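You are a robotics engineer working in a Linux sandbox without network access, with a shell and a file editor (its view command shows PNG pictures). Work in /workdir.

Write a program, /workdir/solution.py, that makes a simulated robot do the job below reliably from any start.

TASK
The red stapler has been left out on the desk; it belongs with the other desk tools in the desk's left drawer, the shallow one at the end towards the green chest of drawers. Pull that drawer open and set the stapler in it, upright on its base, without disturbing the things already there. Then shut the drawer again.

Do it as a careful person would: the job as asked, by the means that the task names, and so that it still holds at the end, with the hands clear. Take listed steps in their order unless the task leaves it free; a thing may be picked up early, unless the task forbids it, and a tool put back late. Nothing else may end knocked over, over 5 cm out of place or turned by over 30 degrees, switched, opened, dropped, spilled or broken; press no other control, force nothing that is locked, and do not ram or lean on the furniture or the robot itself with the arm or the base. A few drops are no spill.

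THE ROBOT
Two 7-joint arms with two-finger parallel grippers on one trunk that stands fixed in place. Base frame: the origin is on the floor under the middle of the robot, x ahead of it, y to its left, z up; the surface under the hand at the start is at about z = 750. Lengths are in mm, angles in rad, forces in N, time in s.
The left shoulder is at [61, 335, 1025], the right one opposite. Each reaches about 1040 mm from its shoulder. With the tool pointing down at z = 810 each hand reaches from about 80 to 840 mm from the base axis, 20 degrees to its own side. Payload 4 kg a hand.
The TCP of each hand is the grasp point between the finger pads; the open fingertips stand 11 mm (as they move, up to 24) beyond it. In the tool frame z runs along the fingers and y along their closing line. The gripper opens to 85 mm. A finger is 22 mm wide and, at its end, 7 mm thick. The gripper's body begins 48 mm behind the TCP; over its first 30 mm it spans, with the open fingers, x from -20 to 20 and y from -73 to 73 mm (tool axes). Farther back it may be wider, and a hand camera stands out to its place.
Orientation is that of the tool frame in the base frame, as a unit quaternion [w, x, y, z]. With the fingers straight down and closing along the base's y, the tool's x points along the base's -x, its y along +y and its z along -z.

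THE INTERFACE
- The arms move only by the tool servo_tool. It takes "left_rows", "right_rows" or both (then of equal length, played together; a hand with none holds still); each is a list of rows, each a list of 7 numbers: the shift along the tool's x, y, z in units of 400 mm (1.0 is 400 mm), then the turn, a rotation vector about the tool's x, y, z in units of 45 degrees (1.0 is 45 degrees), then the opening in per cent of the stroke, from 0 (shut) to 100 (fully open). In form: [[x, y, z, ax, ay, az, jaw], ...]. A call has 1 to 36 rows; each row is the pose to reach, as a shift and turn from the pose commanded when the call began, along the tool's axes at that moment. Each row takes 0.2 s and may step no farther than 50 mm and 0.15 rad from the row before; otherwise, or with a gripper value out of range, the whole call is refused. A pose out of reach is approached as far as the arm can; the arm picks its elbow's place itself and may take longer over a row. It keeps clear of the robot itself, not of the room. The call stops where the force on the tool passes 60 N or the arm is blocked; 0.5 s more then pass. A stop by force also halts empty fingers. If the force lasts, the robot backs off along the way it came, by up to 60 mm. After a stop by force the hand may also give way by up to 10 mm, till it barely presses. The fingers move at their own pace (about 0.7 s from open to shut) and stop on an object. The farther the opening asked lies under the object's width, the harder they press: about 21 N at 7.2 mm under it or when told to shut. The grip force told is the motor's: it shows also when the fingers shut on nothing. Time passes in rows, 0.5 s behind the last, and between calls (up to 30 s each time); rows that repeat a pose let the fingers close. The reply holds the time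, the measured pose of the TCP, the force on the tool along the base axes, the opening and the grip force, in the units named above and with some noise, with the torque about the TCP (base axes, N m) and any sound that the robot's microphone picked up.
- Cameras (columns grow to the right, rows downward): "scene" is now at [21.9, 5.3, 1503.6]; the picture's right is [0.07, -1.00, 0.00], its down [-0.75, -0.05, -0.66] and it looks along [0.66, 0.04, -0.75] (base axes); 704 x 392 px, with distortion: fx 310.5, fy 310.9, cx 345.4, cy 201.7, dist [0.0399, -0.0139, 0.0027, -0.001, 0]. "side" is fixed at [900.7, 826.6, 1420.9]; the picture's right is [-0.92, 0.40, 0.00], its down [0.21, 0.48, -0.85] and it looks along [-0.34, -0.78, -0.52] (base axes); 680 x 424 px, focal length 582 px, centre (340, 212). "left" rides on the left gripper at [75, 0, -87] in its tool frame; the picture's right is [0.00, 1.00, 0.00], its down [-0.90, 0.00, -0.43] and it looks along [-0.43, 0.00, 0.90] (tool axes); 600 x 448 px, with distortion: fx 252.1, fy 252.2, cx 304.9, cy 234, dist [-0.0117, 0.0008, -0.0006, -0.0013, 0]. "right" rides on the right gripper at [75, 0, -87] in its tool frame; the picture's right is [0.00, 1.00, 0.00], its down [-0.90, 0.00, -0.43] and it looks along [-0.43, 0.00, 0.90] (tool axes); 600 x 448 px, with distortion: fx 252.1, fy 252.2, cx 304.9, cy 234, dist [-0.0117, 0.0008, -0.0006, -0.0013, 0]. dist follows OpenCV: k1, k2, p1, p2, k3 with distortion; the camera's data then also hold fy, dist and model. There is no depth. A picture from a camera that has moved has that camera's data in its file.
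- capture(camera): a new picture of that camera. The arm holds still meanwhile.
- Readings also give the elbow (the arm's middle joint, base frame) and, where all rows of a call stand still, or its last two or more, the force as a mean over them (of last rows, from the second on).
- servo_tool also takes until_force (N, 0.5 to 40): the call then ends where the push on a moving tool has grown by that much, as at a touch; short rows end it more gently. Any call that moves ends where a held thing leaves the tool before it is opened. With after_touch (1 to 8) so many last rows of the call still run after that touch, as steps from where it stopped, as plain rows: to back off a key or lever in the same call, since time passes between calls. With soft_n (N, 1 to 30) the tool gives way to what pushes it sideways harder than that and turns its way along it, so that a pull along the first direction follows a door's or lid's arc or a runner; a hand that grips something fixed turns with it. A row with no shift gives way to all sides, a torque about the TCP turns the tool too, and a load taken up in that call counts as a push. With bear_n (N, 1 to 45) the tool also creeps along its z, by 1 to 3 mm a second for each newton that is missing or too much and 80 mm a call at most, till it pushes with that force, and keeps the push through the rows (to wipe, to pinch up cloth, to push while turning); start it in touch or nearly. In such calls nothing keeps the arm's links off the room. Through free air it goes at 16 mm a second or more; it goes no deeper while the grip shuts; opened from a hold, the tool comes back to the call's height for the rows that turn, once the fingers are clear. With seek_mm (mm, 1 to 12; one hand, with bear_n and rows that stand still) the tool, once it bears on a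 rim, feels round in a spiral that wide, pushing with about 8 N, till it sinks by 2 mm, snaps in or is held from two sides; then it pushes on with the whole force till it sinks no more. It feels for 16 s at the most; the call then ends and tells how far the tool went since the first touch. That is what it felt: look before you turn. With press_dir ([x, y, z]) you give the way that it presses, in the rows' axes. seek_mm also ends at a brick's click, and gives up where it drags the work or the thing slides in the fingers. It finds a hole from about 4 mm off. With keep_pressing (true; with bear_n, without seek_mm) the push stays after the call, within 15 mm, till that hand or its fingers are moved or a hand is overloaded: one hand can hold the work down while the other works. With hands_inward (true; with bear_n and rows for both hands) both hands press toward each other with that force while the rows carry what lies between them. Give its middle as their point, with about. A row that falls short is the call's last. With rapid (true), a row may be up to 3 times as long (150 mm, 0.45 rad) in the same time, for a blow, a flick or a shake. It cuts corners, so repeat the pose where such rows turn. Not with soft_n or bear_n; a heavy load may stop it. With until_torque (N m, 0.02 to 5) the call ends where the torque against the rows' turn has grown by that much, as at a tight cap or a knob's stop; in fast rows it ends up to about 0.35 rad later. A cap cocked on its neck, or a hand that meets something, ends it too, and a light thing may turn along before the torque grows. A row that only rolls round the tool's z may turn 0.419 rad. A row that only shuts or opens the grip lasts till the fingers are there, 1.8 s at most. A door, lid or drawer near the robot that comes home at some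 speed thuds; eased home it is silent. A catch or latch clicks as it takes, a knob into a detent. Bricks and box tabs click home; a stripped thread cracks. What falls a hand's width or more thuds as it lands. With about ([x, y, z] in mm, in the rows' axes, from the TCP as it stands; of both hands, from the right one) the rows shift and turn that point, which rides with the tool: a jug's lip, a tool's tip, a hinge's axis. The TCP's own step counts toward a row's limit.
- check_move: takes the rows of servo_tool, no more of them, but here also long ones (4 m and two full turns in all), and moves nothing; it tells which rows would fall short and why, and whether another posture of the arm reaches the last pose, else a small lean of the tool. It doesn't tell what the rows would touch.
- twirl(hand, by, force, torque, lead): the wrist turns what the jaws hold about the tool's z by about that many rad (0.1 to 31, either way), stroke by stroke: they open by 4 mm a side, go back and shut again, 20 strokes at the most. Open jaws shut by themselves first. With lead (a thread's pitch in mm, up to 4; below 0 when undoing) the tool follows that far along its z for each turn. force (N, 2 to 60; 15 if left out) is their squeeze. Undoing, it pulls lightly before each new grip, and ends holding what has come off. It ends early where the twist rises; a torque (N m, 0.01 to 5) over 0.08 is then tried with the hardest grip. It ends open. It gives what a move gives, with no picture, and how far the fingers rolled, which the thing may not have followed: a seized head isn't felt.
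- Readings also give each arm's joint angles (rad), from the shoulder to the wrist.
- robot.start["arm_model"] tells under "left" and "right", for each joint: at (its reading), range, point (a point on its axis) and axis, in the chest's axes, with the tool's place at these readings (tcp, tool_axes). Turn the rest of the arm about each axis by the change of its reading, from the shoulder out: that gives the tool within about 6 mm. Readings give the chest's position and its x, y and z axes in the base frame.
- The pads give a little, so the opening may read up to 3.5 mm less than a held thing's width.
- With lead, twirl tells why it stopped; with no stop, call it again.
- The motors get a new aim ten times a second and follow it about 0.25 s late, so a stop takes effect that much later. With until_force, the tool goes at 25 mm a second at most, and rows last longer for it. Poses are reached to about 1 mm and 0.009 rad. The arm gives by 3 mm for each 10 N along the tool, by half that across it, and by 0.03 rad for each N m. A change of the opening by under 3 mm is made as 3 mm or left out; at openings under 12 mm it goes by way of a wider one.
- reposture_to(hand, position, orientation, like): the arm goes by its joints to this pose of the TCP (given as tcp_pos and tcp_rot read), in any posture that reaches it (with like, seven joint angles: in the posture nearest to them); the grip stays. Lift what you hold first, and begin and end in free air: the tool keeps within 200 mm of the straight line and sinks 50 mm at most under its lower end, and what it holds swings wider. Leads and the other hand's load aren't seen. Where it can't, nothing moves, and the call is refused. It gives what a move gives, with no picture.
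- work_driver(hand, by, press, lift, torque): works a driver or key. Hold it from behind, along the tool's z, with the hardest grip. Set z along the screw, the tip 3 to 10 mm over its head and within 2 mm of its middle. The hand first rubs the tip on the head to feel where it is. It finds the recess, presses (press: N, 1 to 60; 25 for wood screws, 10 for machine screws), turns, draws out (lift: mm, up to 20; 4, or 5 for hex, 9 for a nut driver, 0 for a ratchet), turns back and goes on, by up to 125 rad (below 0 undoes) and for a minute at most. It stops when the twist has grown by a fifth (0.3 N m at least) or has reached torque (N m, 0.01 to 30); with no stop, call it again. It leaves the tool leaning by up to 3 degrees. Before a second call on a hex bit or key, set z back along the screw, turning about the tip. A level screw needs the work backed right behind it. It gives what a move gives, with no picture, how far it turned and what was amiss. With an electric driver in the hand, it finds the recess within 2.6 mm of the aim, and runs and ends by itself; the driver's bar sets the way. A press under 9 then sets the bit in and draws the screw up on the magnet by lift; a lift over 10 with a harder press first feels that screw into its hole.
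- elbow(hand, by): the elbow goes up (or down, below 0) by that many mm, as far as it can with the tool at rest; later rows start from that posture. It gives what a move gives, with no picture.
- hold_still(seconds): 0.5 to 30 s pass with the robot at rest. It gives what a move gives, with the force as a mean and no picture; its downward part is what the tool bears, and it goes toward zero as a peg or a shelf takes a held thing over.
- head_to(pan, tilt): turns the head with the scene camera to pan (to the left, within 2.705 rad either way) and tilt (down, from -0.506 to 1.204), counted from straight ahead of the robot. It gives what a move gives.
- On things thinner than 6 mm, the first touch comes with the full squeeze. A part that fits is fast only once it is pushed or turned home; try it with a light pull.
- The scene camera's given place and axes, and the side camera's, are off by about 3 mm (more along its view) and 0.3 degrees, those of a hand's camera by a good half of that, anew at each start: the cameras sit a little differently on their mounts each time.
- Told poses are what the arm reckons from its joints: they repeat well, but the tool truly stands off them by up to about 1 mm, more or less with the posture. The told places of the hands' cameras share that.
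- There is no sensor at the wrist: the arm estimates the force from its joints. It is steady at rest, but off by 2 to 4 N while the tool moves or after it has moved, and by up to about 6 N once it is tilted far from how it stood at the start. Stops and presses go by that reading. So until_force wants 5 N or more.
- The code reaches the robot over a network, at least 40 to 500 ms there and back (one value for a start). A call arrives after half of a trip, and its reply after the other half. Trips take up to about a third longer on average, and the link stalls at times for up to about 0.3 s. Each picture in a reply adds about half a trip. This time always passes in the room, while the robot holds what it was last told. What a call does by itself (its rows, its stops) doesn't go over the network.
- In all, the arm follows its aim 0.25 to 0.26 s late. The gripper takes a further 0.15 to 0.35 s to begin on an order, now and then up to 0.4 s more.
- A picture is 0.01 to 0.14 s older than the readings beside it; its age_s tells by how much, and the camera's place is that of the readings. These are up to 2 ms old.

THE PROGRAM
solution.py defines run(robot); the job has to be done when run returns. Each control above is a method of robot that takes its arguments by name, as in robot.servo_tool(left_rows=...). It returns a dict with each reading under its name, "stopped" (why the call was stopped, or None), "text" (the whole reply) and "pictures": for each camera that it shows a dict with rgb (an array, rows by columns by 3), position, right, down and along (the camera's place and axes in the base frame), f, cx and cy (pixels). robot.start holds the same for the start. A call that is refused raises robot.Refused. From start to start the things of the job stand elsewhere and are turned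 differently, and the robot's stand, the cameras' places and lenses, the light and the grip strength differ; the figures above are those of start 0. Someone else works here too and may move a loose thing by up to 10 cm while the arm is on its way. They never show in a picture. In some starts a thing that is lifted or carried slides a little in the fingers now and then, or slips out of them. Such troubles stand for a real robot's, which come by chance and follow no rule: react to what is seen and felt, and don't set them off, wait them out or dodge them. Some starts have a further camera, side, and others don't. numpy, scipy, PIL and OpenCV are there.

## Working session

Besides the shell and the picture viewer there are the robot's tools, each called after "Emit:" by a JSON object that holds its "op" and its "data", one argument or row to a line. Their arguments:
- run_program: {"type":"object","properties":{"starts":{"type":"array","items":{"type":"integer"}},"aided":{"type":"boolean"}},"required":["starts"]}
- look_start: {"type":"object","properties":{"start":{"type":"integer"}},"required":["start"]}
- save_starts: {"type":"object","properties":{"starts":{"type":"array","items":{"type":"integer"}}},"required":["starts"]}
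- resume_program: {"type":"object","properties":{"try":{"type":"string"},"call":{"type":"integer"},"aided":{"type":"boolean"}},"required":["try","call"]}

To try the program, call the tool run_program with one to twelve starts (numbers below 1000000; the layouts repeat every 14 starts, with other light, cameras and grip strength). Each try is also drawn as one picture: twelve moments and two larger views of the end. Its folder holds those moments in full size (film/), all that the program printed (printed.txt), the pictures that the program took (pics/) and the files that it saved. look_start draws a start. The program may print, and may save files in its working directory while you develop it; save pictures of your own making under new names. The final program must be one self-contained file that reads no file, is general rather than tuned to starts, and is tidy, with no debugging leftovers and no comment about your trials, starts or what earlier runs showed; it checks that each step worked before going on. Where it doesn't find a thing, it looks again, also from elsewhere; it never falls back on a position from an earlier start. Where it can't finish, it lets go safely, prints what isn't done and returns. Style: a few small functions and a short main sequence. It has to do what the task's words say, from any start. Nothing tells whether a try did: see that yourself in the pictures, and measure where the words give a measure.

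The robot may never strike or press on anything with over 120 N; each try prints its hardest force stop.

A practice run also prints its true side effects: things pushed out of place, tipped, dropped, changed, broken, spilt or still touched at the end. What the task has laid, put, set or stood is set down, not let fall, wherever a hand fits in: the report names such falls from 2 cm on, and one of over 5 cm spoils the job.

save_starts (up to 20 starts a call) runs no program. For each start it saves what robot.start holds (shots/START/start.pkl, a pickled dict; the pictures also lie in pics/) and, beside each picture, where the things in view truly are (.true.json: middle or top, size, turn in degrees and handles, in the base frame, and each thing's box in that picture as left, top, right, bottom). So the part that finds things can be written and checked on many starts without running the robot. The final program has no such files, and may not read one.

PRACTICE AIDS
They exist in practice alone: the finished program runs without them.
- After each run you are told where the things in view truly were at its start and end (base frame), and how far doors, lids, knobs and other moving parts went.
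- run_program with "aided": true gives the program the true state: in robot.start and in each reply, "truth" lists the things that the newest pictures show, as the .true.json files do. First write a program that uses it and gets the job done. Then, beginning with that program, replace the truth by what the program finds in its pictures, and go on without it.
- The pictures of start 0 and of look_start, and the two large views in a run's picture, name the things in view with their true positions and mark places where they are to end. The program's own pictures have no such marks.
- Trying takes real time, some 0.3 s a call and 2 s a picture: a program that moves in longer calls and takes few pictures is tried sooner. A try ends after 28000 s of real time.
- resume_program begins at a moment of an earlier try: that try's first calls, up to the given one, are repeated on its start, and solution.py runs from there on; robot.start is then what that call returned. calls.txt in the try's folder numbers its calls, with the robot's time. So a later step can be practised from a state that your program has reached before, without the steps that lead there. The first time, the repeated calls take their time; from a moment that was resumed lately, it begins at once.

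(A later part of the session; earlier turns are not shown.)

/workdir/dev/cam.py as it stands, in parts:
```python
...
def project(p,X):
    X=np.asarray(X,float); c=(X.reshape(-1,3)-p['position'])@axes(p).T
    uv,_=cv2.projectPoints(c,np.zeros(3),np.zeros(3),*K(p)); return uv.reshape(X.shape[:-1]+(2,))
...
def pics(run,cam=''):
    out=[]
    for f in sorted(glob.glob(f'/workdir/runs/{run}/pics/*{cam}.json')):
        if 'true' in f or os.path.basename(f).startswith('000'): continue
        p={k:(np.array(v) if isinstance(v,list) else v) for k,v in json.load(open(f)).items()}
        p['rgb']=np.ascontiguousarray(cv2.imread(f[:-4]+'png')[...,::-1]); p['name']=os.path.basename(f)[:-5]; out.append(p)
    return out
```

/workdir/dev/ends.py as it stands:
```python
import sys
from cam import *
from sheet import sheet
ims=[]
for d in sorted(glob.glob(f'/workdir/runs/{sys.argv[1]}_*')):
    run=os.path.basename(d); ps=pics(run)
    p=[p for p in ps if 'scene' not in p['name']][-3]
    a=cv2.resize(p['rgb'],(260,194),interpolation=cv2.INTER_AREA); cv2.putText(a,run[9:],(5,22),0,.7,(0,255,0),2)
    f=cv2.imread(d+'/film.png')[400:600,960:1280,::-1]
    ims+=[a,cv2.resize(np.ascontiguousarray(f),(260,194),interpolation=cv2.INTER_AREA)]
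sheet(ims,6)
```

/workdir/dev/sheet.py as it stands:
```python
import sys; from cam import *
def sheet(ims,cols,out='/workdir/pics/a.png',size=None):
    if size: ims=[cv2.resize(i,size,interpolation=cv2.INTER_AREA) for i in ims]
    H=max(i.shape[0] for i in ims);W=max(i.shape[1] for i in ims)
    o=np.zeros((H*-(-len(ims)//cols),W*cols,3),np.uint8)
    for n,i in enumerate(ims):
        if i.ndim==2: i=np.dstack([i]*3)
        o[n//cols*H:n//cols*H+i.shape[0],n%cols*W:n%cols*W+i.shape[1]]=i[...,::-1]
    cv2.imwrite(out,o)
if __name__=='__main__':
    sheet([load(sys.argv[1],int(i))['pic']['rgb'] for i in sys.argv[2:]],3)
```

Emit:
{"op": "run_program", "data": {
  "starts": [236,237,238,239,240,241,242,243,244,245,246,247]
}}

```text
start 236: the program ran to its end; ended at 167 s after 93 calls; force stops 0; side effects: none; picture: runs/031_start236/film.png
truly, at the start (base frame, mm): desk left drawer middle [955.0, 157.0, 633.0], slid to 0.0 (shut 0.0, open 380.0); stapler middle [830.0, -215.0, 766.0], turned -11.0 degrees; stapler arm middle [831.0, -215.0, 791.0], turned to -0.0 degrees (shut 0.0, open 9.0)
truly, at the end (base frame, mm): desk left drawer middle [955.0, 157.0, 633.0], slid to -0.0 (shut 0.0, open 380.0); stapler middle [919.0, -76.0, 623.0], turned 0.0 degrees
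truly, parts that move: desk left drawer slides from 0 (shut) to 380 (open) mm: 0 at the start, 0 to 334 on the way, -0 at the end; stapler arm turns from 0 (shut) to 9 (open) degrees: -0 at the start, -0 to 0.4 on the way, -0 at the end; notebook cover turns from 0 (shut) to 175 (open) degrees: -0 at the start, -0 to -0 on the way, -0 at the end; hole punch lever turns from 0 (shut) to 16 (open) degrees: -0 at the start, -0 to -0 on the way, -0 at the end; desk right drawer slides from 0 (shut) to 380 (open) mm: 0 at the start, 0 to 0 on the way, 0 at the end
The stapler stands in the drawer, and the drawer is shut.

start 237: the program ran to its end; ended at 143 s after 69 calls; force stops 0; side effects: none; picture: runs/031_start237/film.png
truly, at the start (base frame, mm): desk left drawer middle [964.0, -175.0, 633.0], slid to 0.0 (shut 0.0, open 380.0); stapler middle [723.0, -259.0, 766.0], turned -64.0 degrees; stapler arm middle [724.0, -261.0, 791.0], turned to -0.0 degrees (shut 0.0, open 9.0)
truly, at the end (base frame, mm): desk left drawer middle [964.0, -175.0, 633.0], slid to 0.0 (shut 0.0, open 380.0); stapler middle [767.0, -314.0, 623.0], turned -45.0 degrees; pen middle [674.0, -627.0, 755.0], turned -65.0 degrees; coaster middle [559.0, -742.0, 753.0], turned -135.0 degrees; pencil middle [646.0, -684.0, 754.0], turned -53.0 degrees; stapler arm middle [768.0, -315.0, 648.0], turned to -0.0 degrees (shut 0.0, open 9.0)
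truly, parts that move: desk left drawer slides from 0 (shut) to 380 (open) mm: 0 at the start, 0 to 330.9 on the way, 0 at the end; stapler arm turns from 0 (shut) to 9 (open) degrees: -0 at the start, -0 to -0 on the way, -0 at the end; notebook cover turns from 0 (shut) to 175 (open) degrees: -0 at the start, -0 to -0 on the way, -0 at the end; hole punch lever turns from 0 (shut) to 16 (open) degrees: -0 at the start, -0 to -0 on the way, -0 at the end
The stapler stands in the drawer, and the drawer is shut.

start 238: the program ran to its end; ended at 143 s after 69 calls; force stops 0; side effects: none; picture: runs/031_start238/film.png
truly, at the start (base frame, mm): desk left drawer middle [893.0, -175.0, 633.0], slid to 0.0 (shut 0.0, open 380.0); stapler middle [788.0, -326.0, 766.0], turned -144.0 degrees; stapler arm middle [787.0, -327.0, 791.0], turned to -0.0 degrees (shut 0.0, open 9.0); pen middle [598.0, -633.0, 755.0], turned -65.0 degrees; index card middle [771.0, -544.0, 750.0], its own corners [[785.0, -472.0, 750.0], [700.0, -566.0, 750.0], [757.0, -617.0, 750.0], [842.0, -523.0, 750.0]], 100% lying open; pencil middle [569.0, -689.0, 754.0], turned -53.0 degrees
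truly, at the end (base frame, mm): desk left drawer middle [893.0, -175.0, 633.0], slid to 0.0 (shut 0.0, open 380.0); stapler middle [702.0, -313.0, 623.0], turned 135.0 degrees; pen middle [598.0, -633.0, 755.0], turned -65.0 degrees; pencil middle [569.0, -689.0, 754.0], turned -53.0 degrees; coaster middle [488.0, -742.0, 753.0], turned -135.0 degrees; stapler arm middle [701.0, -312.0, 648.0], turned to -0.0 degrees (shut 0.0, open 9.0)
truly, parts that move: desk left drawer slides from 0 (shut) to 380 (open) mm: 0 at the start, 0 to 337.3 on the way, 0 at the end; stapler arm turns from 0 (shut) to 9 (open) degrees: -0 at the start, -0 to 0.4 on the way, -0 at the end; notebook cover turns from 0 (shut) to 175 (open) degrees: -0 at the start, -0 to -0 on the way, -0 at the end; hole punch lever turns from 0 (shut) to 16 (open) degrees: -0 at the start, -0 to -0 on the way, -0 at the end
The stapler stands in the drawer, and the drawer is shut.

start 239: the program ran to its end; ended at 213 s after 99 calls; force stops 0; side effects: none; picture: runs/031_start239/film.png
truly, at the start (base frame, mm): desk left drawer middle [964.0, -246.0, 633.0], slid to 0.0 (shut 0.0, open 380.0); stapler middle [784.0, -199.0, 766.0], turned -148.0 degrees; stapler arm middle [783.0, -199.0, 791.0], turned to -0.0 degrees (shut 0.0, open 9.0)
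truly, at the end (base frame, mm): desk left drawer middle [964.0, -246.0, 633.0], slid to 0.0 (shut 0.0, open 380.0); stapler middle [771.0, -388.0, 623.0], turned 135.0 degrees; stapler arm middle [770.0, -387.0, 648.0], turned to -0.0 degrees (shut 0.0, open 9.0)
truly, parts that move: desk left drawer slides from 0 (shut) to 380 (open) mm: 0 at the start, 0 to 330.7 on the way, 0 at the end; stapler arm turns from 0 (shut) to 9 (open) degrees: -0 at the start, -0 to 0.3 on the way, -0 at the end; notebook cover turns from 0 (shut) to 175 (open) degrees: -0 at the start, -0 to -0 on the way, -0 at the end; hole punch lever turns from 0 (shut) to 16 (open) degrees: -0 at the start, -0 to -0 on the way, -0 at the end
The stapler stands in the drawer, and the drawer is shut.

start 240: the program ran to its end; ended at 167 s after 89 calls; force stops 0; side effects: none; picture: runs/031_start240/film.png
truly, at the start (base frame, mm): desk left drawer middle [928.0, -210.0, 633.0], slid to 0.0 (shut 0.0, open 380.0); stapler middle [806.0, -147.0, 766.0], turned -48.0 degrees; stapler arm middle [807.0, -148.0, 791.0], turned to -0.0 degrees (shut 0.0, open 9.0)
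truly, at the end (base frame, mm): desk left drawer middle [928.0, -210.0, 633.0], slid to 0.0 (shut 0.0, open 380.0); stapler middle [737.0, -350.0, 623.0], turned -45.0 degrees; pen middle [640.0, -626.0, 755.0], turned -65.0 degrees; pencil middle [612.0, -682.0, 754.0], turned -53.0 degrees; coaster middle [523.0, -778.0, 753.0], turned -135.0 degrees; stapler arm middle [738.0, -351.0, 648.0], turned to -0.0 degrees (shut 0.0, open 9.0)
truly, parts that move: desk left drawer slides from 0 (shut) to 380 (open) mm: 0 at the start, 0 to 333.1 on the way, 0 at the end; stapler arm turns from 0 (shut) to 9 (open) degrees: -0 at the start, -0 to 0.3 on the way, -0 at the end; notebook cover turns from 0 (shut) to 175 (open) degrees: -0 at the start, -0 to -0 on the way, -0 at the end; hole punch lever turns from 0 (shut) to 16 (open) degrees: -0 at the start, -0 to -0 on the way, -0 at the end
The stapler stands in the drawer, and the drawer is shut.

start 241: the program ran to its end; ended at 163 s after 69 calls; force stops 0; side effects: none; picture: runs/031_start241/film.png
truly, at the start (base frame, mm): desk left drawer middle [964.0, -246.0, 633.0], slid to 0.0 (shut 0.0, open 380.0); stapler middle [693.0, -416.0, 766.0], turned 128.0 degrees; stapler arm middle [692.0, -415.0, 791.0], turned to -0.0 degrees (shut 0.0, open 9.0)
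truly, at the end (base frame, mm): desk left drawer middle [964.0, -246.0, 633.0], slid to 0.0 (shut 0.0, open 380.0); stapler middle [768.0, -385.0, 623.0], turned 135.0 degrees; stapler arm middle [767.0, -384.0, 648.0], turned to -0.0 degrees (shut 0.0, open 9.0)
truly, parts that move: desk left drawer slides from 0 (shut) to 380 (open) mm: 0 at the start, 0 to 335.2 on the way, 0 at the end; stapler arm turns from 0 (shut) to 9 (open) degrees: -0 at the start, -0 to 0.1 on the way, -0 at the end; notebook cover turns from 0 (shut) to 175 (open) degrees: -0 at the start, -0 to -0 on the way, -0 at the end; hole punch lever turns from 0 (shut) to 16 (open) degrees: -0 at the start, -0 to -0 on the way, -0 at the end
The stapler stands in the drawer, and the drawer is shut.

start 242: the program ran to its end; ended at 193 s after 89 calls; force stops 0; side effects: none; picture: runs/031_start242/film.png
truly, at the start (base frame, mm): desk left drawer middle [964.0, -175.0, 633.0], slid to 0.0 (shut 0.0, open 380.0); stapler middle [922.0, -8.0, 766.0], turned -176.0 degrees
truly, at the end (base frame, mm): desk left drawer middle [964.0, -175.0, 633.0], slid to 0.0 (shut 0.0, open 380.0); stapler middle [771.0, -318.0, 623.0], turned 136.0 degrees; pen middle [673.0, -628.0, 755.0], turned -65.0 degrees; coaster middle [559.0, -742.0, 753.0], turned -135.0 degrees; pencil middle [645.0, -684.0, 754.0], turned -53.0 degrees; stapler arm middle [770.0, -317.0, 648.0], turned to -0.0 degrees (shut 0.0, open 9.0)
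truly, parts that move: desk left drawer slides from 0 (shut) to 380 (open) mm: 0 at the start, 0 to 333.5 on the way, 0 at the end; stapler arm turns from 0 (shut) to 9 (open) degrees: -0 at the start, -0 to -0 on the way, -0 at the end; notebook cover turns from 0 (shut) to 175 (open) degrees: -0 at the start, -0 to -0 on the way, -0 at the end; hole punch lever turns from 0 (shut) to 16 (open) degrees: -0 at the start, -0 to -0 on the way, -0 at the end
The stapler stands in the drawer, and the drawer is shut.

start 243: the program ran to its end; ended at 148 s after 69 calls; force stops 0; side effects: none; picture: runs/031_start243/film.png
truly, at the start (base frame, mm): desk left drawer middle [964.0, -246.0, 633.0], slid to 0.0 (shut 0.0, open 380.0); stapler middle [693.0, -328.0, 766.0], turned -165.0 degrees; stapler arm middle [692.0, -328.0, 791.0], turned to -0.0 degrees (shut 0.0, open 9.0)
truly, at the end (base frame, mm): desk left drawer middle [964.0, -246.0, 633.0], slid to 0.0 (shut 0.0, open 380.0); stapler middle [775.0, -384.0, 623.0], turned 135.0 degrees; stapler arm middle [774.0, -383.0, 648.0], turned to -0.0 degrees (shut 0.0, open 9.0)
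truly, parts that move: desk left drawer slides from 0 (shut) to 380 (open) mm: 0 at the start, 0 to 339.8 on the way, 0 at the end; stapler arm turns from 0 (shut) to 9 (open) degrees: -0 at the start, -0 to -0 on the way, -0 at the end; notebook cover turns from 0 (shut) to 175 (open) degrees: -0 at the start, -0 to -0 on the way, -0 at the end; hole punch lever turns from 0 (shut) to 16 (open) degrees: -0 at the start, -0 to -0 on the way, -0 at the end
The stapler stands in the drawer, and the drawer is shut.

start 244: the program ran to its end; ended at 177 s after 93 calls; force stops 0; side effects: none; picture: runs/031_start244/film.png
truly, at the start (base frame, mm): desk left drawer middle [928.0, -210.0, 633.0], slid to 0.0 (shut 0.0, open 380.0); stapler middle [724.0, -423.0, 766.0], turned 38.0 degrees; stapler arm middle [725.0, -422.0, 791.0], turned to -0.0 degrees (shut 0.0, open 9.0); pen middle [643.0, -658.0, 755.0], turned -65.0 degrees
truly, at the end (base frame, mm): desk left drawer middle [928.0, -210.0, 633.0], slid to 0.0 (shut 0.0, open 380.0); stapler middle [737.0, -350.0, 623.0], turned -44.0 degrees; pen middle [643.0, -658.0, 755.0], turned -65.0 degrees; pencil middle [615.0, -714.0, 754.0], turned -53.0 degrees; coaster middle [523.0, -778.0, 753.0], turned -135.0 degrees; stapler arm middle [738.0, -351.0, 648.0], turned to -0.0 degrees (shut 0.0, open 9.0)
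truly, parts that move: desk left drawer slides from 0 (shut) to 380 (open) mm: 0 at the start, 0 to 332.3 on the way, 0 at the end; stapler arm turns from 0 (shut) to 9 (open) degrees: -0 at the start, -0 to 2.5 on the way, -0 at the end; notebook cover turns from 0 (shut) to 175 (open) degrees: -0 at the start, -0 to -0 on the way, -0 at the end; hole punch lever turns from 0 (shut) to 16 (open) degrees: -0 at the start, -0 to -0 on the way, -0 at the end
The stapler stands in the drawer, and the drawer is shut.

start 245: the program ran to its end; ended at 148 s after 68 calls; force stops 0; side effects: none; picture: runs/031_start245/film.png
truly, at the start (base frame, mm): desk left drawer middle [964.0, -246.0, 633.0], slid to 0.0 (shut 0.0, open 380.0); stapler middle [748.0, -175.0, 766.0], turned 45.0 degrees; stapler arm middle [749.0, -174.0, 791.0], turned to -0.0 degrees (shut 0.0, open 9.0)
truly, at the end (base frame, mm): desk left drawer middle [964.0, -246.0, 633.0], slid to 0.0 (shut 0.0, open 380.0); stapler middle [766.0, -386.0, 623.0], turned -44.0 degrees; stapler arm middle [767.0, -387.0, 648.0], turned to -0.0 degrees (shut 0.0, open 9.0)
truly, parts that move: desk left drawer slides from 0 (shut) to 380 (open) mm: 0 at the start, 0 to 334.8 on the way, 0 at the end; stapler arm turns from 0 (shut) to 9 (open) degrees: -0 at the start, -0 to -0 on the way, -0 at the end; notebook cover turns from 0 (shut) to 175 (open) degrees: -0 at the start, -0 to -0 on the way, -0 at the end; hole punch lever turns from 0 (shut) to 16 (open) degrees: -0 at the start, -0 to -0 on the way, -0 at the end
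The stapler stands in the drawer, and the drawer is shut.

start 246: the program ran to its end; ended at 153 s after 69 calls; force stops 0; side effects: none; picture: runs/031_start246/film.png
truly, at the start (base frame, mm): desk left drawer middle [964.0, -246.0, 633.0], slid to 0.0 (shut 0.0, open 380.0); stapler middle [837.0, -358.0, 766.0], turned -112.0 degrees; pen middle [674.0, -660.0, 755.0], turned -65.0 degrees; stapler arm middle [837.0, -359.0, 791.0], turned to -0.0 degrees (shut 0.0, open 9.0); pencil middle [646.0, -716.0, 754.0], turned -53.0 degrees
truly, at the end (base frame, mm): desk left drawer middle [964.0, -246.0, 633.0], slid to 0.0 (shut 0.0, open 380.0); stapler middle [772.0, -384.0, 623.0], turned 136.0 degrees; pen middle [674.0, -660.0, 755.0], turned -65.0 degrees; stapler arm middle [771.0, -383.0, 648.0], turned to -0.0 degrees (shut 0.0, open 9.0)
truly, parts that move: desk left drawer slides from 0 (shut) to 380 (open) mm: 0 at the start, 0 to 336.1 on the way, 0 at the end; stapler arm turns from 0 (shut) to 9 (open) degrees: -0 at the start, -0 to 0.8 on the way, -0 at the end; notebook cover turns from 0 (shut) to 175 (open) degrees: -0 at the start, -0 to -0 on the way, -0 at the end; hole punch lever turns from 0 (shut) to 16 (open) degrees: -0 at the start, -0 to -0 on the way, -0 at the end
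The stapler stands in the drawer, and the drawer is shut.

start 247: the program ran to its end; ended at 162 s after 81 calls; force stops 0; side effects: none; picture: runs/031_start247/film.png
truly, at the start (base frame, mm): desk left drawer middle [964.0, -246.0, 633.0], slid to 0.0 (shut 0.0, open 380.0); stapler middle [638.0, -423.0, 766.0], turned -138.0 degrees; stapler arm middle [637.0, -424.0, 791.0], turned to -0.0 degrees (shut 0.0, open 9.0)
truly, at the end (base frame, mm): desk left drawer middle [964.0, -246.0, 633.0], slid to 0.0 (shut 0.0, open 380.0); stapler middle [770.0, -389.0, 623.0], turned 137.0 degrees; stapler arm middle [769.0, -388.0, 648.0], turned to -0.0 degrees (shut 0.0, open 9.0)
truly, parts that move: desk left drawer slides from 0 (shut) to 380 (open) mm: 0 at the start, 0 to 338.9 on the way, 0 at the end; stapler arm turns from 0 (shut) to 9 (open) degrees: -0 at the start, -0 to 5.9 on the way, -0 at the end; notebook cover turns from 0 (shut) to 175 (open) degrees: -0 at the start, -0 to -0 on the way, -0 at the end; hole punch lever turns from 0 (shut) to 16 (open) degrees: -0 at the start, -0 to -0 on the way, -0 at the end
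The stapler stands in the drawer, and the drawer is shut.
```

```bash
cd /workdir/dev && python3 ends.py 031; cat ../runs/031_start247/calls.txt | cut -c1-160 | sed -n 28,70p
```

```text
28 73.9 s capture
29 75.2 s servo_tool
30 75.3 s capture
31 77.7 s servo_tool
32 77.8 s capture
33 80.9 s servo_tool
34 81.9 s servo_tool
35 82.7 s servo_tool
36 85.2 s servo_tool
37 85.3 s capture
38 86.6 s servo_tool
39 86.7 s capture
40 87.8 s servo_tool
41 87.9 s capture
42 89.2 s servo_tool
43 89.3 s capture
44 92.6 s servo_tool
45 92.7 s capture
46 96.4 s servo_tool
47 96.5 s capture
48 98.8 s servo_tool
49 99.3 s capture
50 100.5 s servo_tool
51 100.6 s capture
52 104.5 s servo_tool
53 104.6 s capture
54 107.7 s servo_tool
55 107.8 s capture
56 109.7 s servo_tool
57 109.8 s capture
58 112.5 s servo_tool
59 114.2 s servo_tool
60 115.2 s servo_tool
61 116.8 s servo_tool
62 118.0 s servo_tool
63 118.2 s capture
64 119.4 s servo_tool
65 119.6 s capture
66 126.1 s reposture_to
67 129.3 s servo_tool
68 130.9 s servo_tool
69 132.5 s servo_tool
70 134.3 s servo_tool
```

View /workdir/pics/a.png

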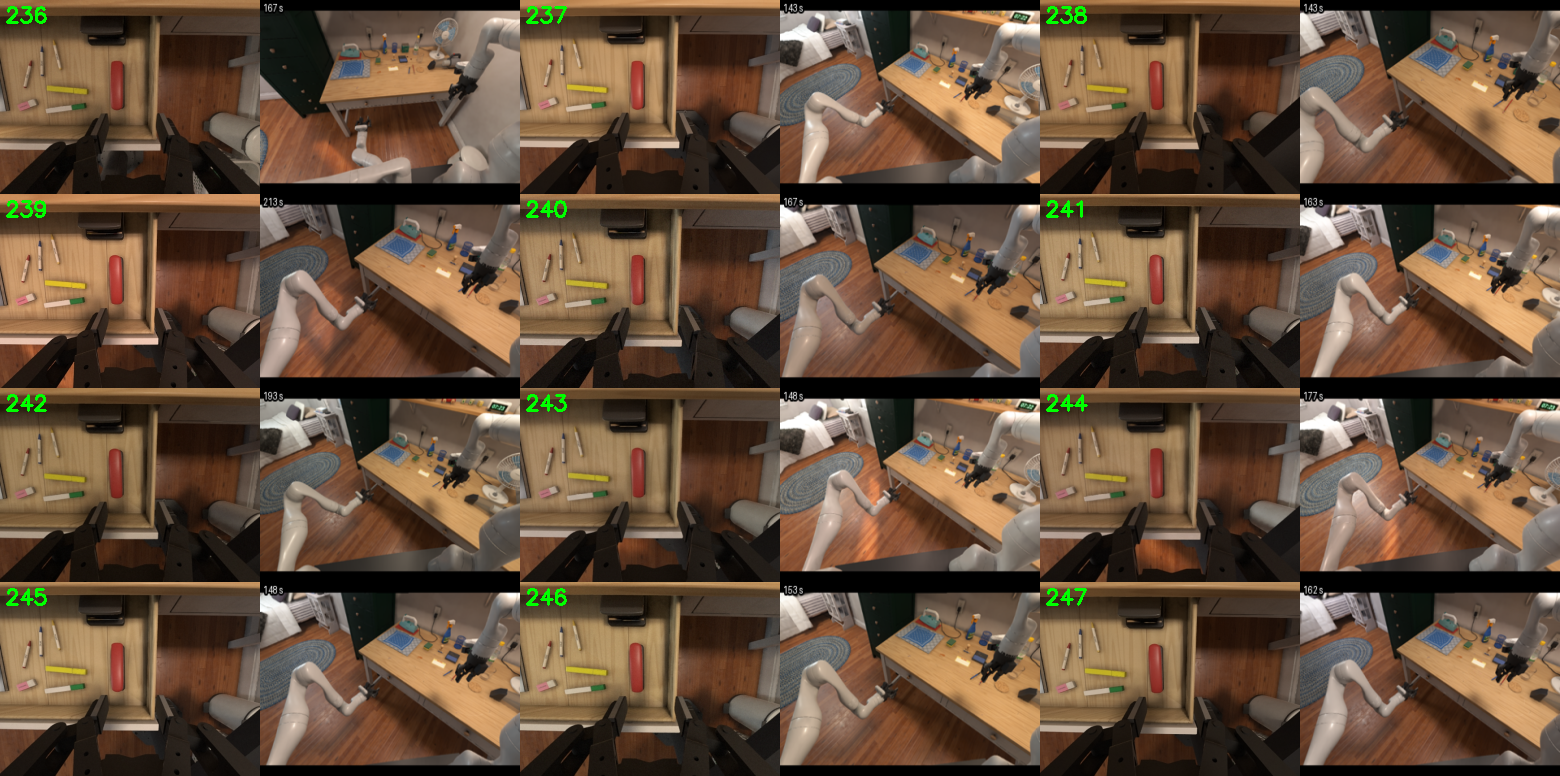

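```bash
cd /workdir/dev && cat > /tmp/v.py <<'E'
import sys
sys.path.insert(0,'/workdir/dev')
from cam import *
from sheet import sheet
run=sys.argv[1]
ps=[p for p in pics(run) if 'scene' not in p['name']][int(sys.argv[2]):int(sys.argv[3])]
ims=[]
for p in ps:
    a=cv2.resize(p['rgb'],(300,224),interpolation=cv2.INTER_AREA); cv2.putText(a,p['name'][-14:],(5,22),0,.6,(0,255,0),2)
    ims.append(a); print(p['name'],np.round(p['position']))
sheet(ims,5)
E
python3 /tmp/v.py 031_start247 4 24; ls ../runs/031_start247
```

```text
036_right [ 640. -370. 1114.]
038_right [ 628. -459. 1114.]
041_right [ 694. -368.  944.]
047_right [ 643. -374. 1114.]
049_right [ 628. -464. 1113.]
052_right [ 676. -416. 1109.]
054_right [ 655. -504. 1111.]
056_right [ 703. -394.  944.]
059_right [ 702. -392.  868.]
061_right [ 703. -392.  868.]
063_right [ 702. -393.  889.]
066_right [ 749. -363.  888.]
068_right [ 585. -203.  888.]
070_right [ 584. -203.  768.]
077_right [ 561. -117.  969.]
080_right [ 497. -180.  971.]
097_left [652. -17. 727.]
099_left [729.  62. 725.]
calls.txt
film
film.png
pics
printed.txt
solution.py
```

View /workdir/pics/a.png

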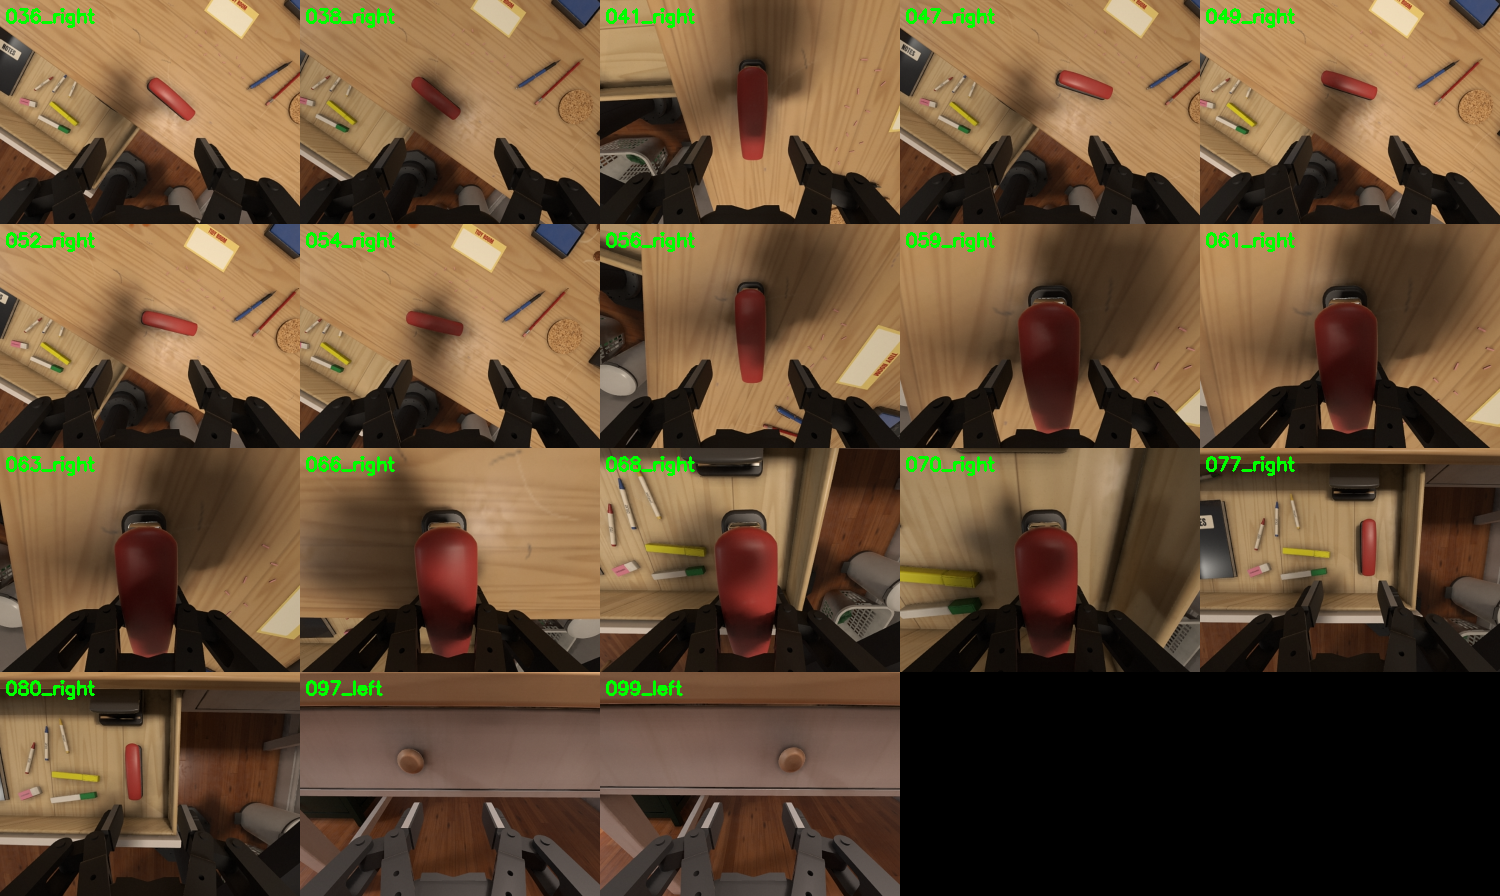

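Emit:
{"op": "run_program", "data": {
  "starts": [248,249,250,251,252,253,254,255,256,257,258,259]
}}

```text
start 248: the program ran to its end; ended at 155 s after 69 calls; force stops 0; side effects: none; picture: runs/032_start248/film.png
truly, at the start (base frame, mm): desk left drawer middle [928.0, -140.0, 633.0], slid to 0.0 (shut 0.0, open 380.0); stapler middle [798.0, -44.0, 766.0], turned -145.0 degrees; stapler arm middle [797.0, -45.0, 791.0], turned to -0.0 degrees (shut 0.0, open 9.0)
truly, at the end (base frame, mm): desk left drawer middle [928.0, -140.0, 633.0], slid to 0.0 (shut 0.0, open 380.0); stapler middle [738.0, -280.0, 623.0], turned 135.0 degrees; pen middle [627.0, -603.0, 755.0], turned -65.0 degrees; coaster middle [523.0, -707.0, 753.0], turned -135.0 degrees; pencil middle [599.0, -660.0, 754.0], turned -53.0 degrees
truly, parts that move: desk left drawer slides from 0 (shut) to 380 (open) mm: 0 at the start, 0 to 340.2 on the way, 0 at the end; stapler arm turns from 0 (shut) to 9 (open) degrees: -0 at the start, -0 to 0.4 on the way, -0 at the end; notebook cover turns from 0 (shut) to 175 (open) degrees: -0 at the start, -0 to -0 on the way, -0 at the end; hole punch lever turns from 0 (shut) to 16 (open) degrees: -0 at the start, -0 to -0 on the way, -0 at the end
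The stapler stands in the drawer, and the drawer is shut.

start 249: the program ran to its end; ended at 180 s after 69 calls; force stops 0; side effects: none; picture: runs/032_start249/film.png
truly, at the start (base frame, mm): desk left drawer middle [964.0, -246.0, 633.0], slid to 0.0 (shut 0.0, open 380.0); stapler middle [767.0, -240.0, 766.0], turned 109.0 degrees; stapler arm middle [766.0, -239.0, 791.0], turned to -0.0 degrees (shut 0.0, open 9.0)
truly, at the end (base frame, mm): desk left drawer middle [964.0, -246.0, 633.0], slid to 0.0 (shut 0.0, open 380.0); stapler middle [776.0, -384.0, 623.0], turned 134.0 degrees; stapler arm middle [775.0, -383.0, 648.0], turned to -0.0 degrees (shut 0.0, open 9.0)
truly, parts that move: desk left drawer slides from 0 (shut) to 380 (open) mm: 0 at the start, 0 to 331.6 on the way, 0 at the end; stapler arm turns from 0 (shut) to 9 (open) degrees: -0 at the start, -0 to 0.7 on the way, -0 at the end; notebook cover turns from 0 (shut) to 175 (open) degrees: -0 at the start, -0 to -0 on the way, -0 at the end; hole punch lever turns from 0 (shut) to 16 (open) degrees: -0 at the start, -0 to -0 on the way, -0 at the end
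The stapler stands in the drawer, and the drawer is shut.

start 250: the program ran to its end; ended at 147 s after 69 calls; force stops 0; side effects: none; picture: runs/032_start250/film.png
truly, at the start (base frame, mm): desk left drawer middle [955.0, 157.0, 633.0], slid to 0.0 (shut 0.0, open 380.0); stapler middle [830.0, -215.0, 766.0], turned -11.0 degrees; stapler arm middle [831.0, -215.0, 791.0], turned to -0.0 degrees (shut 0.0, open 9.0)
truly, at the end (base frame, mm): desk left drawer middle [955.0, 157.0, 633.0], slid to 0.0 (shut 0.0, open 380.0); stapler middle [916.0, -49.0, 623.0], turned 1.0 degrees; stapler arm middle [917.0, -49.0, 648.0], turned to -0.0 degrees (shut 0.0, open 9.0)
truly, parts that move: desk left drawer slides from 0 (shut) to 380 (open) mm: 0 at the start, 0 to 335.5 on the way, 0 at the end; stapler arm turns from 0 (shut) to 9 (open) degrees: -0 at the start, -0 to 0.4 on the way, -0 at the end; notebook cover turns from 0 (shut) to 175 (open) degrees: -0 at the start, -0 to -0 on the way, -0 at the end; hole punch lever turns from 0 (shut) to 16 (open) degrees: -0 at the start, -0 to -0 on the way, -0 at the end; desk right drawer slides from 0 (shut) to 380 (open) mm: 0 at the start, 0 to 0 on the way, 0 at the end
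The stapler stands in the drawer, and the drawer is shut.

start 251: the program ran to its end; ended at 142 s after 68 calls; force stops 0; side effects: none; picture: runs/032_start251/film.png
truly, at the start (base frame, mm): desk left drawer middle [964.0, -175.0, 633.0], slid to 0.0 (shut 0.0, open 380.0); stapler middle [723.0, -259.0, 766.0], turned -64.0 degrees; stapler arm middle [724.0, -261.0, 791.0], turned to -0.0 degrees (shut 0.0, open 9.0)
truly, at the end (base frame, mm): desk left drawer middle [964.0, -175.0, 633.0], slid to 0.0 (shut 0.0, open 380.0); stapler middle [771.0, -315.0, 623.0], turned -45.0 degrees; pen middle [674.0, -627.0, 755.0], turned -65.0 degrees; coaster middle [559.0, -742.0, 753.0], turned -135.0 degrees; pencil middle [646.0, -684.0, 754.0], turned -53.0 degrees
truly, parts that move: desk left drawer slides from 0 (shut) to 380 (open) mm: 0 at the start, 0 to 338.6 on the way, 0 at the end; stapler arm turns from 0 (shut) to 9 (open) degrees: -0 at the start, -0 to 0.3 on the way, -0 at the end; notebook cover turns from 0 (shut) to 175 (open) degrees: -0 at the start, -0 to -0 on the way, -0 at the end; hole punch lever turns from 0 (shut) to 16 (open) degrees: -0 at the start, -0 to -0 on the way, -0 at the end
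The stapler stands in the drawer, and the drawer is shut.

start 252: the program ran to its end; ended at 143 s after 68 calls; force stops 0; side effects: none; picture: runs/032_start252/film.png
truly, at the start (base frame, mm): desk left drawer middle [893.0, -175.0, 633.0], slid to 0.0 (shut 0.0, open 380.0); stapler middle [788.0, -326.0, 766.0], turned -144.0 degrees; stapler arm middle [787.0, -327.0, 791.0], turned to -0.0 degrees (shut 0.0, open 9.0)
truly, at the end (base frame, mm): desk left drawer middle [893.0, -175.0, 633.0], slid to -0.0 (shut 0.0, open 380.0); stapler middle [701.0, -314.0, 623.0], turned 134.0 degrees; pen middle [598.0, -633.0, 755.0], turned -65.0 degrees; pencil middle [569.0, -689.0, 754.0], turned -53.0 degrees; coaster middle [488.0, -742.0, 753.0], turned -135.0 degrees; stapler arm middle [700.0, -313.0, 648.0], turned to -0.0 degrees (shut 0.0, open 9.0)
truly, parts that move: desk left drawer slides from 0 (shut) to 380 (open) mm: 0 at the start, 0 to 333.8 on the way, -0 at the end; stapler arm turns from 0 (shut) to 9 (open) degrees: -0 at the start, -0 to 0.1 on the way, -0 at the end; notebook cover turns from 0 (shut) to 175 (open) degrees: -0 at the start, -0 to -0 on the way, -0 at the end; hole punch lever turns from 0 (shut) to 16 (open) degrees: -0 at the start, -0 to -0 on the way, -0 at the end
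The stapler stands in the drawer, and the drawer is shut.

start 253: the program ran to its end; ended at 162 s after 69 calls; force stops 0; side effects: none; picture: runs/032_start253/film.png
truly, at the start (base frame, mm): desk left drawer middle [964.0, -246.0, 633.0], slid to 0.0 (shut 0.0, open 380.0); stapler middle [784.0, -199.0, 766.0], turned -148.0 degrees; stapler arm middle [783.0, -199.0, 791.0], turned to -0.0 degrees (shut 0.0, open 9.0)
truly, at the end (base frame, mm): desk left drawer middle [964.0, -246.0, 633.0], slid to 0.0 (shut 0.0, open 380.0); stapler middle [773.0, -384.0, 623.0], turned 134.0 degrees; stapler arm middle [772.0, -383.0, 648.0], turned to -0.0 degrees (shut 0.0, open 9.0)
truly, parts that move: desk left drawer slides from 0 (shut) to 380 (open) mm: 0 at the start, 0 to 337.7 on the way, 0 at the end; stapler arm turns from 0 (shut) to 9 (open) degrees: -0 at the start, -0 to 0.4 on the way, -0 at the end; notebook cover turns from 0 (shut) to 175 (open) degrees: -0 at the start, -0 to -0 on the way, -0 at the end; hole punch lever turns from 0 (shut) to 16 (open) degrees: -0 at the start, -0 to -0 on the way, -0 at the end
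The stapler stands in the drawer, and the drawer is shut.

start 254: the program ran to its end; ended at 153 s after 68 calls; force stops 0; side effects: none; picture: runs/032_start254/film.png
truly, at the start (base frame, mm): desk left drawer middle [928.0, -210.0, 633.0], slid to 0.0 (shut 0.0, open 380.0); stapler middle [806.0, -147.0, 766.0], turned -48.0 degrees; stapler arm middle [807.0, -148.0, 791.0], turned to -0.0 degrees (shut 0.0, open 9.0); pen middle [640.0, -626.0, 755.0], turned -65.0 degrees; index card middle [806.0, -580.0, 750.0], its own corners [[820.0, -507.0, 750.0], [735.0, -601.0, 750.0], [792.0, -652.0, 750.0], [877.0, -558.0, 750.0]], 100% lying open; pencil middle [612.0, -682.0, 754.0], turned -53.0 degrees
truly, at the end (base frame, mm): desk left drawer middle [928.0, -210.0, 633.0], slid to 0.0 (shut 0.0, open 380.0); stapler middle [772.0, -328.0, 623.0], turned -45.0 degrees; pen middle [640.0, -626.0, 755.0], turned -65.0 degrees; pencil middle [612.0, -682.0, 754.0], turned -53.0 degrees; stapler arm middle [773.0, -329.0, 648.0], turned to -0.0 degrees (shut 0.0, open 9.0); coaster middle [523.0, -778.0, 753.0], turned -135.0 degrees
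truly, parts that move: desk left drawer slides from 0 (shut) to 380 (open) mm: 0 at the start, 0 to 335.7 on the way, 0 at the end; stapler arm turns from 0 (shut) to 9 (open) degrees: -0 at the start, -0 to 0.2 on the way, -0 at the end; notebook cover turns from 0 (shut) to 175 (open) degrees: -0 at the start, -0 to -0 on the way, -0 at the end; hole punch lever turns from 0 (shut) to 16 (open) degrees: -0 at the start, -0 to -0 on the way, -0 at the end
The stapler stands in the drawer, and the drawer is shut.

start 255: the program ran to its end; ended at 208 s after 123 calls; force stops 0; side effects: none; picture: runs/032_start255/film.png
truly, at the start (base frame, mm): desk left drawer middle [964.0, -246.0, 633.0], slid to 0.0 (shut 0.0, open 380.0); stapler middle [693.0, -416.0, 766.0], turned 128.0 degrees; stapler arm middle [692.0, -415.0, 791.0], turned to -0.0 degrees (shut 0.0, open 9.0); pen middle [669.0, -703.0, 755.0], turned -65.0 degrees
truly, at the end (base frame, mm): desk left drawer middle [964.0, -246.0, 633.0], slid to 0.0 (shut 0.0, open 380.0); stapler middle [783.0, -355.0, 623.0], turned 135.0 degrees; stapler arm middle [782.0, -354.0, 648.0], turned to -0.0 degrees (shut 0.0, open 9.0)
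truly, parts that move: desk left drawer slides from 0 (shut) to 380 (open) mm: 0 at the start, 0 to 336.2 on the way, 0 at the end; stapler arm turns from 0 (shut) to 9 (open) degrees: -0 at the start, -0 to 1.2 on the way, -0 at the end; notebook cover turns from 0 (shut) to 175 (open) degrees: -0 at the start, -0 to -0 on the way, -0 at the end; hole punch lever turns from 0 (shut) to 16 (open) degrees: -0 at the start, -0 to -0 on the way, -0 at the end
The stapler stands in the drawer, and the drawer is shut.

start 256: the program ran to its end; ended at 206 s after 102 calls; force stops 0; side effects: none; picture: runs/032_start256/film.png
truly, at the start (base frame, mm): desk left drawer middle [964.0, -175.0, 633.0], slid to 0.0 (shut 0.0, open 380.0); stapler middle [922.0, -8.0, 766.0], turned -176.0 degrees
truly, at the end (base frame, mm): desk left drawer middle [964.0, -175.0, 633.0], slid to -0.0 (shut 0.0, open 380.0); stapler middle [767.0, -318.0, 623.0], turned 135.0 degrees; pen middle [673.0, -628.0, 755.0], turned -65.0 degrees; coaster middle [559.0, -742.0, 753.0], turned -135.0 degrees; pencil middle [645.0, -684.0, 754.0], turned -53.0 degrees; stapler arm middle [766.0, -317.0, 648.0], turned to -0.0 degrees (shut 0.0, open 9.0)
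truly, parts that move: desk left drawer slides from 0 (shut) to 380 (open) mm: 0 at the start, 0 to 334.9 on the way, -0 at the end; stapler arm turns from 0 (shut) to 9 (open) degrees: -0 at the start, -0 to 0.5 on the way, -0 at the end; notebook cover turns from 0 (shut) to 175 (open) degrees: -0 at the start, -0 to -0 on the way, -0 at the end; hole punch lever turns from 0 (shut) to 16 (open) degrees: -0 at the start, -0 to -0 on the way, -0 at the end
The stapler stands in the drawer, and the drawer is shut.

start 257: the program ran to its end; ended at 165 s after 69 calls; force stops 0; side effects: none; picture: runs/032_start257/film.png
truly, at the start (base frame, mm): desk left drawer middle [964.0, -246.0, 633.0], slid to 0.0 (shut 0.0, open 380.0); stapler middle [693.0, -328.0, 766.0], turned -165.0 degrees; stapler arm middle [692.0, -328.0, 791.0], turned to -0.0 degrees (shut 0.0, open 9.0); pen middle [708.0, -664.0, 755.0], turned -65.0 degrees; pencil middle [680.0, -720.0, 754.0], turned -53.0 degrees
truly, at the end (base frame, mm): desk left drawer middle [964.0, -246.0, 633.0], slid to 0.0 (shut 0.0, open 380.0); stapler middle [774.0, -387.0, 623.0], turned 135.0 degrees; stapler arm middle [773.0, -386.0, 648.0], turned to -0.0 degrees (shut 0.0, open 9.0)
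truly, parts that move: desk left drawer slides from 0 (shut) to 380 (open) mm: 0 at the start, 0 to 335.2 on the way, 0 at the end; stapler arm turns from 0 (shut) to 9 (open) degrees: -0 at the start, -0 to 0.4 on the way, -0 at the end; notebook cover turns from 0 (shut) to 175 (open) degrees: -0 at the start, -0 to -0 on the way, -0 at the end; hole punch lever turns from 0 (shut) to 16 (open) degrees: -0 at the start, -0 to -0 on the way, -0 at the end
The stapler stands in the drawer, and the drawer is shut.

start 258: the program ran to its end; ended at 184 s after 84 calls; force stops 0; side effects: none; picture: runs/032_start258/film.png
truly, at the start (base frame, mm): desk left drawer middle [928.0, -210.0, 633.0], slid to 0.0 (shut 0.0, open 380.0); stapler middle [724.0, -423.0, 766.0], turned 38.0 degrees; stapler arm middle [725.0, -422.0, 791.0], turned to -0.0 degrees (shut 0.0, open 9.0); pen middle [644.0, -657.0, 755.0], turned -65.0 degrees
truly, at the end (base frame, mm): desk left drawer middle [928.0, -210.0, 633.0], slid to 0.0 (shut 0.0, open 380.0); stapler middle [736.0, -352.0, 623.0], turned -44.0 degrees; pen middle [644.0, -657.0, 755.0], turned -65.0 degrees; pencil middle [615.0, -714.0, 754.0], turned -53.0 degrees; coaster middle [523.0, -778.0, 753.0], turned -135.0 degrees
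truly, parts that move: desk left drawer slides from 0 (shut) to 380 (open) mm: 0 at the start, 0 to 336.2 on the way, 0 at the end; stapler arm turns from 0 (shut) to 9 (open) degrees: -0 at the start, -0 to 0.5 on the way, -0 at the end; notebook cover turns from 0 (shut) to 175 (open) degrees: -0 at the start, -0 to -0 on the way, -0 at the end; hole punch lever turns from 0 (shut) to 16 (open) degrees: -0 at the start, -0 to -0 on the way, -0 at the end
The stapler stands in the drawer, and the drawer is shut.

start 259: the program ran to its end; ended at 166 s after 68 calls; force stops 0; side effects: none; picture: runs/032_start259/film.png
truly, at the start (base frame, mm): desk left drawer middle [964.0, -246.0, 633.0], slid to 0.0 (shut 0.0, open 380.0); stapler middle [748.0, -175.0, 766.0], turned 45.0 degrees; stapler arm middle [749.0, -174.0, 791.0], turned to -0.0 degrees (shut 0.0, open 9.0)
truly, at the end (base frame, mm): desk left drawer middle [964.0, -246.0, 633.0], slid to 0.0 (shut 0.0, open 380.0); stapler middle [763.0, -385.0, 623.0], turned -45.0 degrees; stapler arm middle [764.0, -386.0, 648.0], turned to -0.0 degrees (shut 0.0, open 9.0)
truly, parts that move: desk left drawer slides from 0 (shut) to 380 (open) mm: 0 at the start, 0 to 336.6 on the way, 0 at the end; stapler arm turns from 0 (shut) to 9 (open) degrees: -0 at the start, -0 to -0 on the way, -0 at the end; notebook cover turns from 0 (shut) to 175 (open) degrees: -0 at the start, -0 to -0 on the way, -0 at the end; hole punch lever turns from 0 (shut) to 16 (open) degrees: -0 at the start, -0 to -0 on the way, -0 at the end
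The stapler stands in the drawer, and the drawer is shut.
```

```bash
cd /workdir/dev && python3 ends.py 032 && cp ../pics/a.png ../pics/ends032.png; cat > /tmp/v2.py <<'E'
import sys
sys.path.insert(0,'/workdir/dev')
from cam import *
from sheet import sheet
ims=[]
for run in sys.argv[1:]:
    ps=[p for p in pics(run) if 'scene' not in p['name']][4:-2]
    row=[]
    for p in ps:
        a=cv2.resize(p['rgb'],(140,104),interpolation=cv2.INTER_AREA); cv2.putText(a,run[-3:]+':'+p['name'][:3],(3,12),0,.42,(0,255,0),1)
        row.append(a)
    row+= [np.zeros_like(row[0])]*(-len(row)%13)
    ims+=row
sheet(ims,13)
E
python3 /tmp/v2.py 032_start255 032_start256 032_start258; cp ../pics/a.png ../pics/b.png;  python3 /tmp/v2.py 031_start236 031_start239 031_start240 031_start244; cmp ../solution.py final_v2.py && echo same
```

```text
same
```

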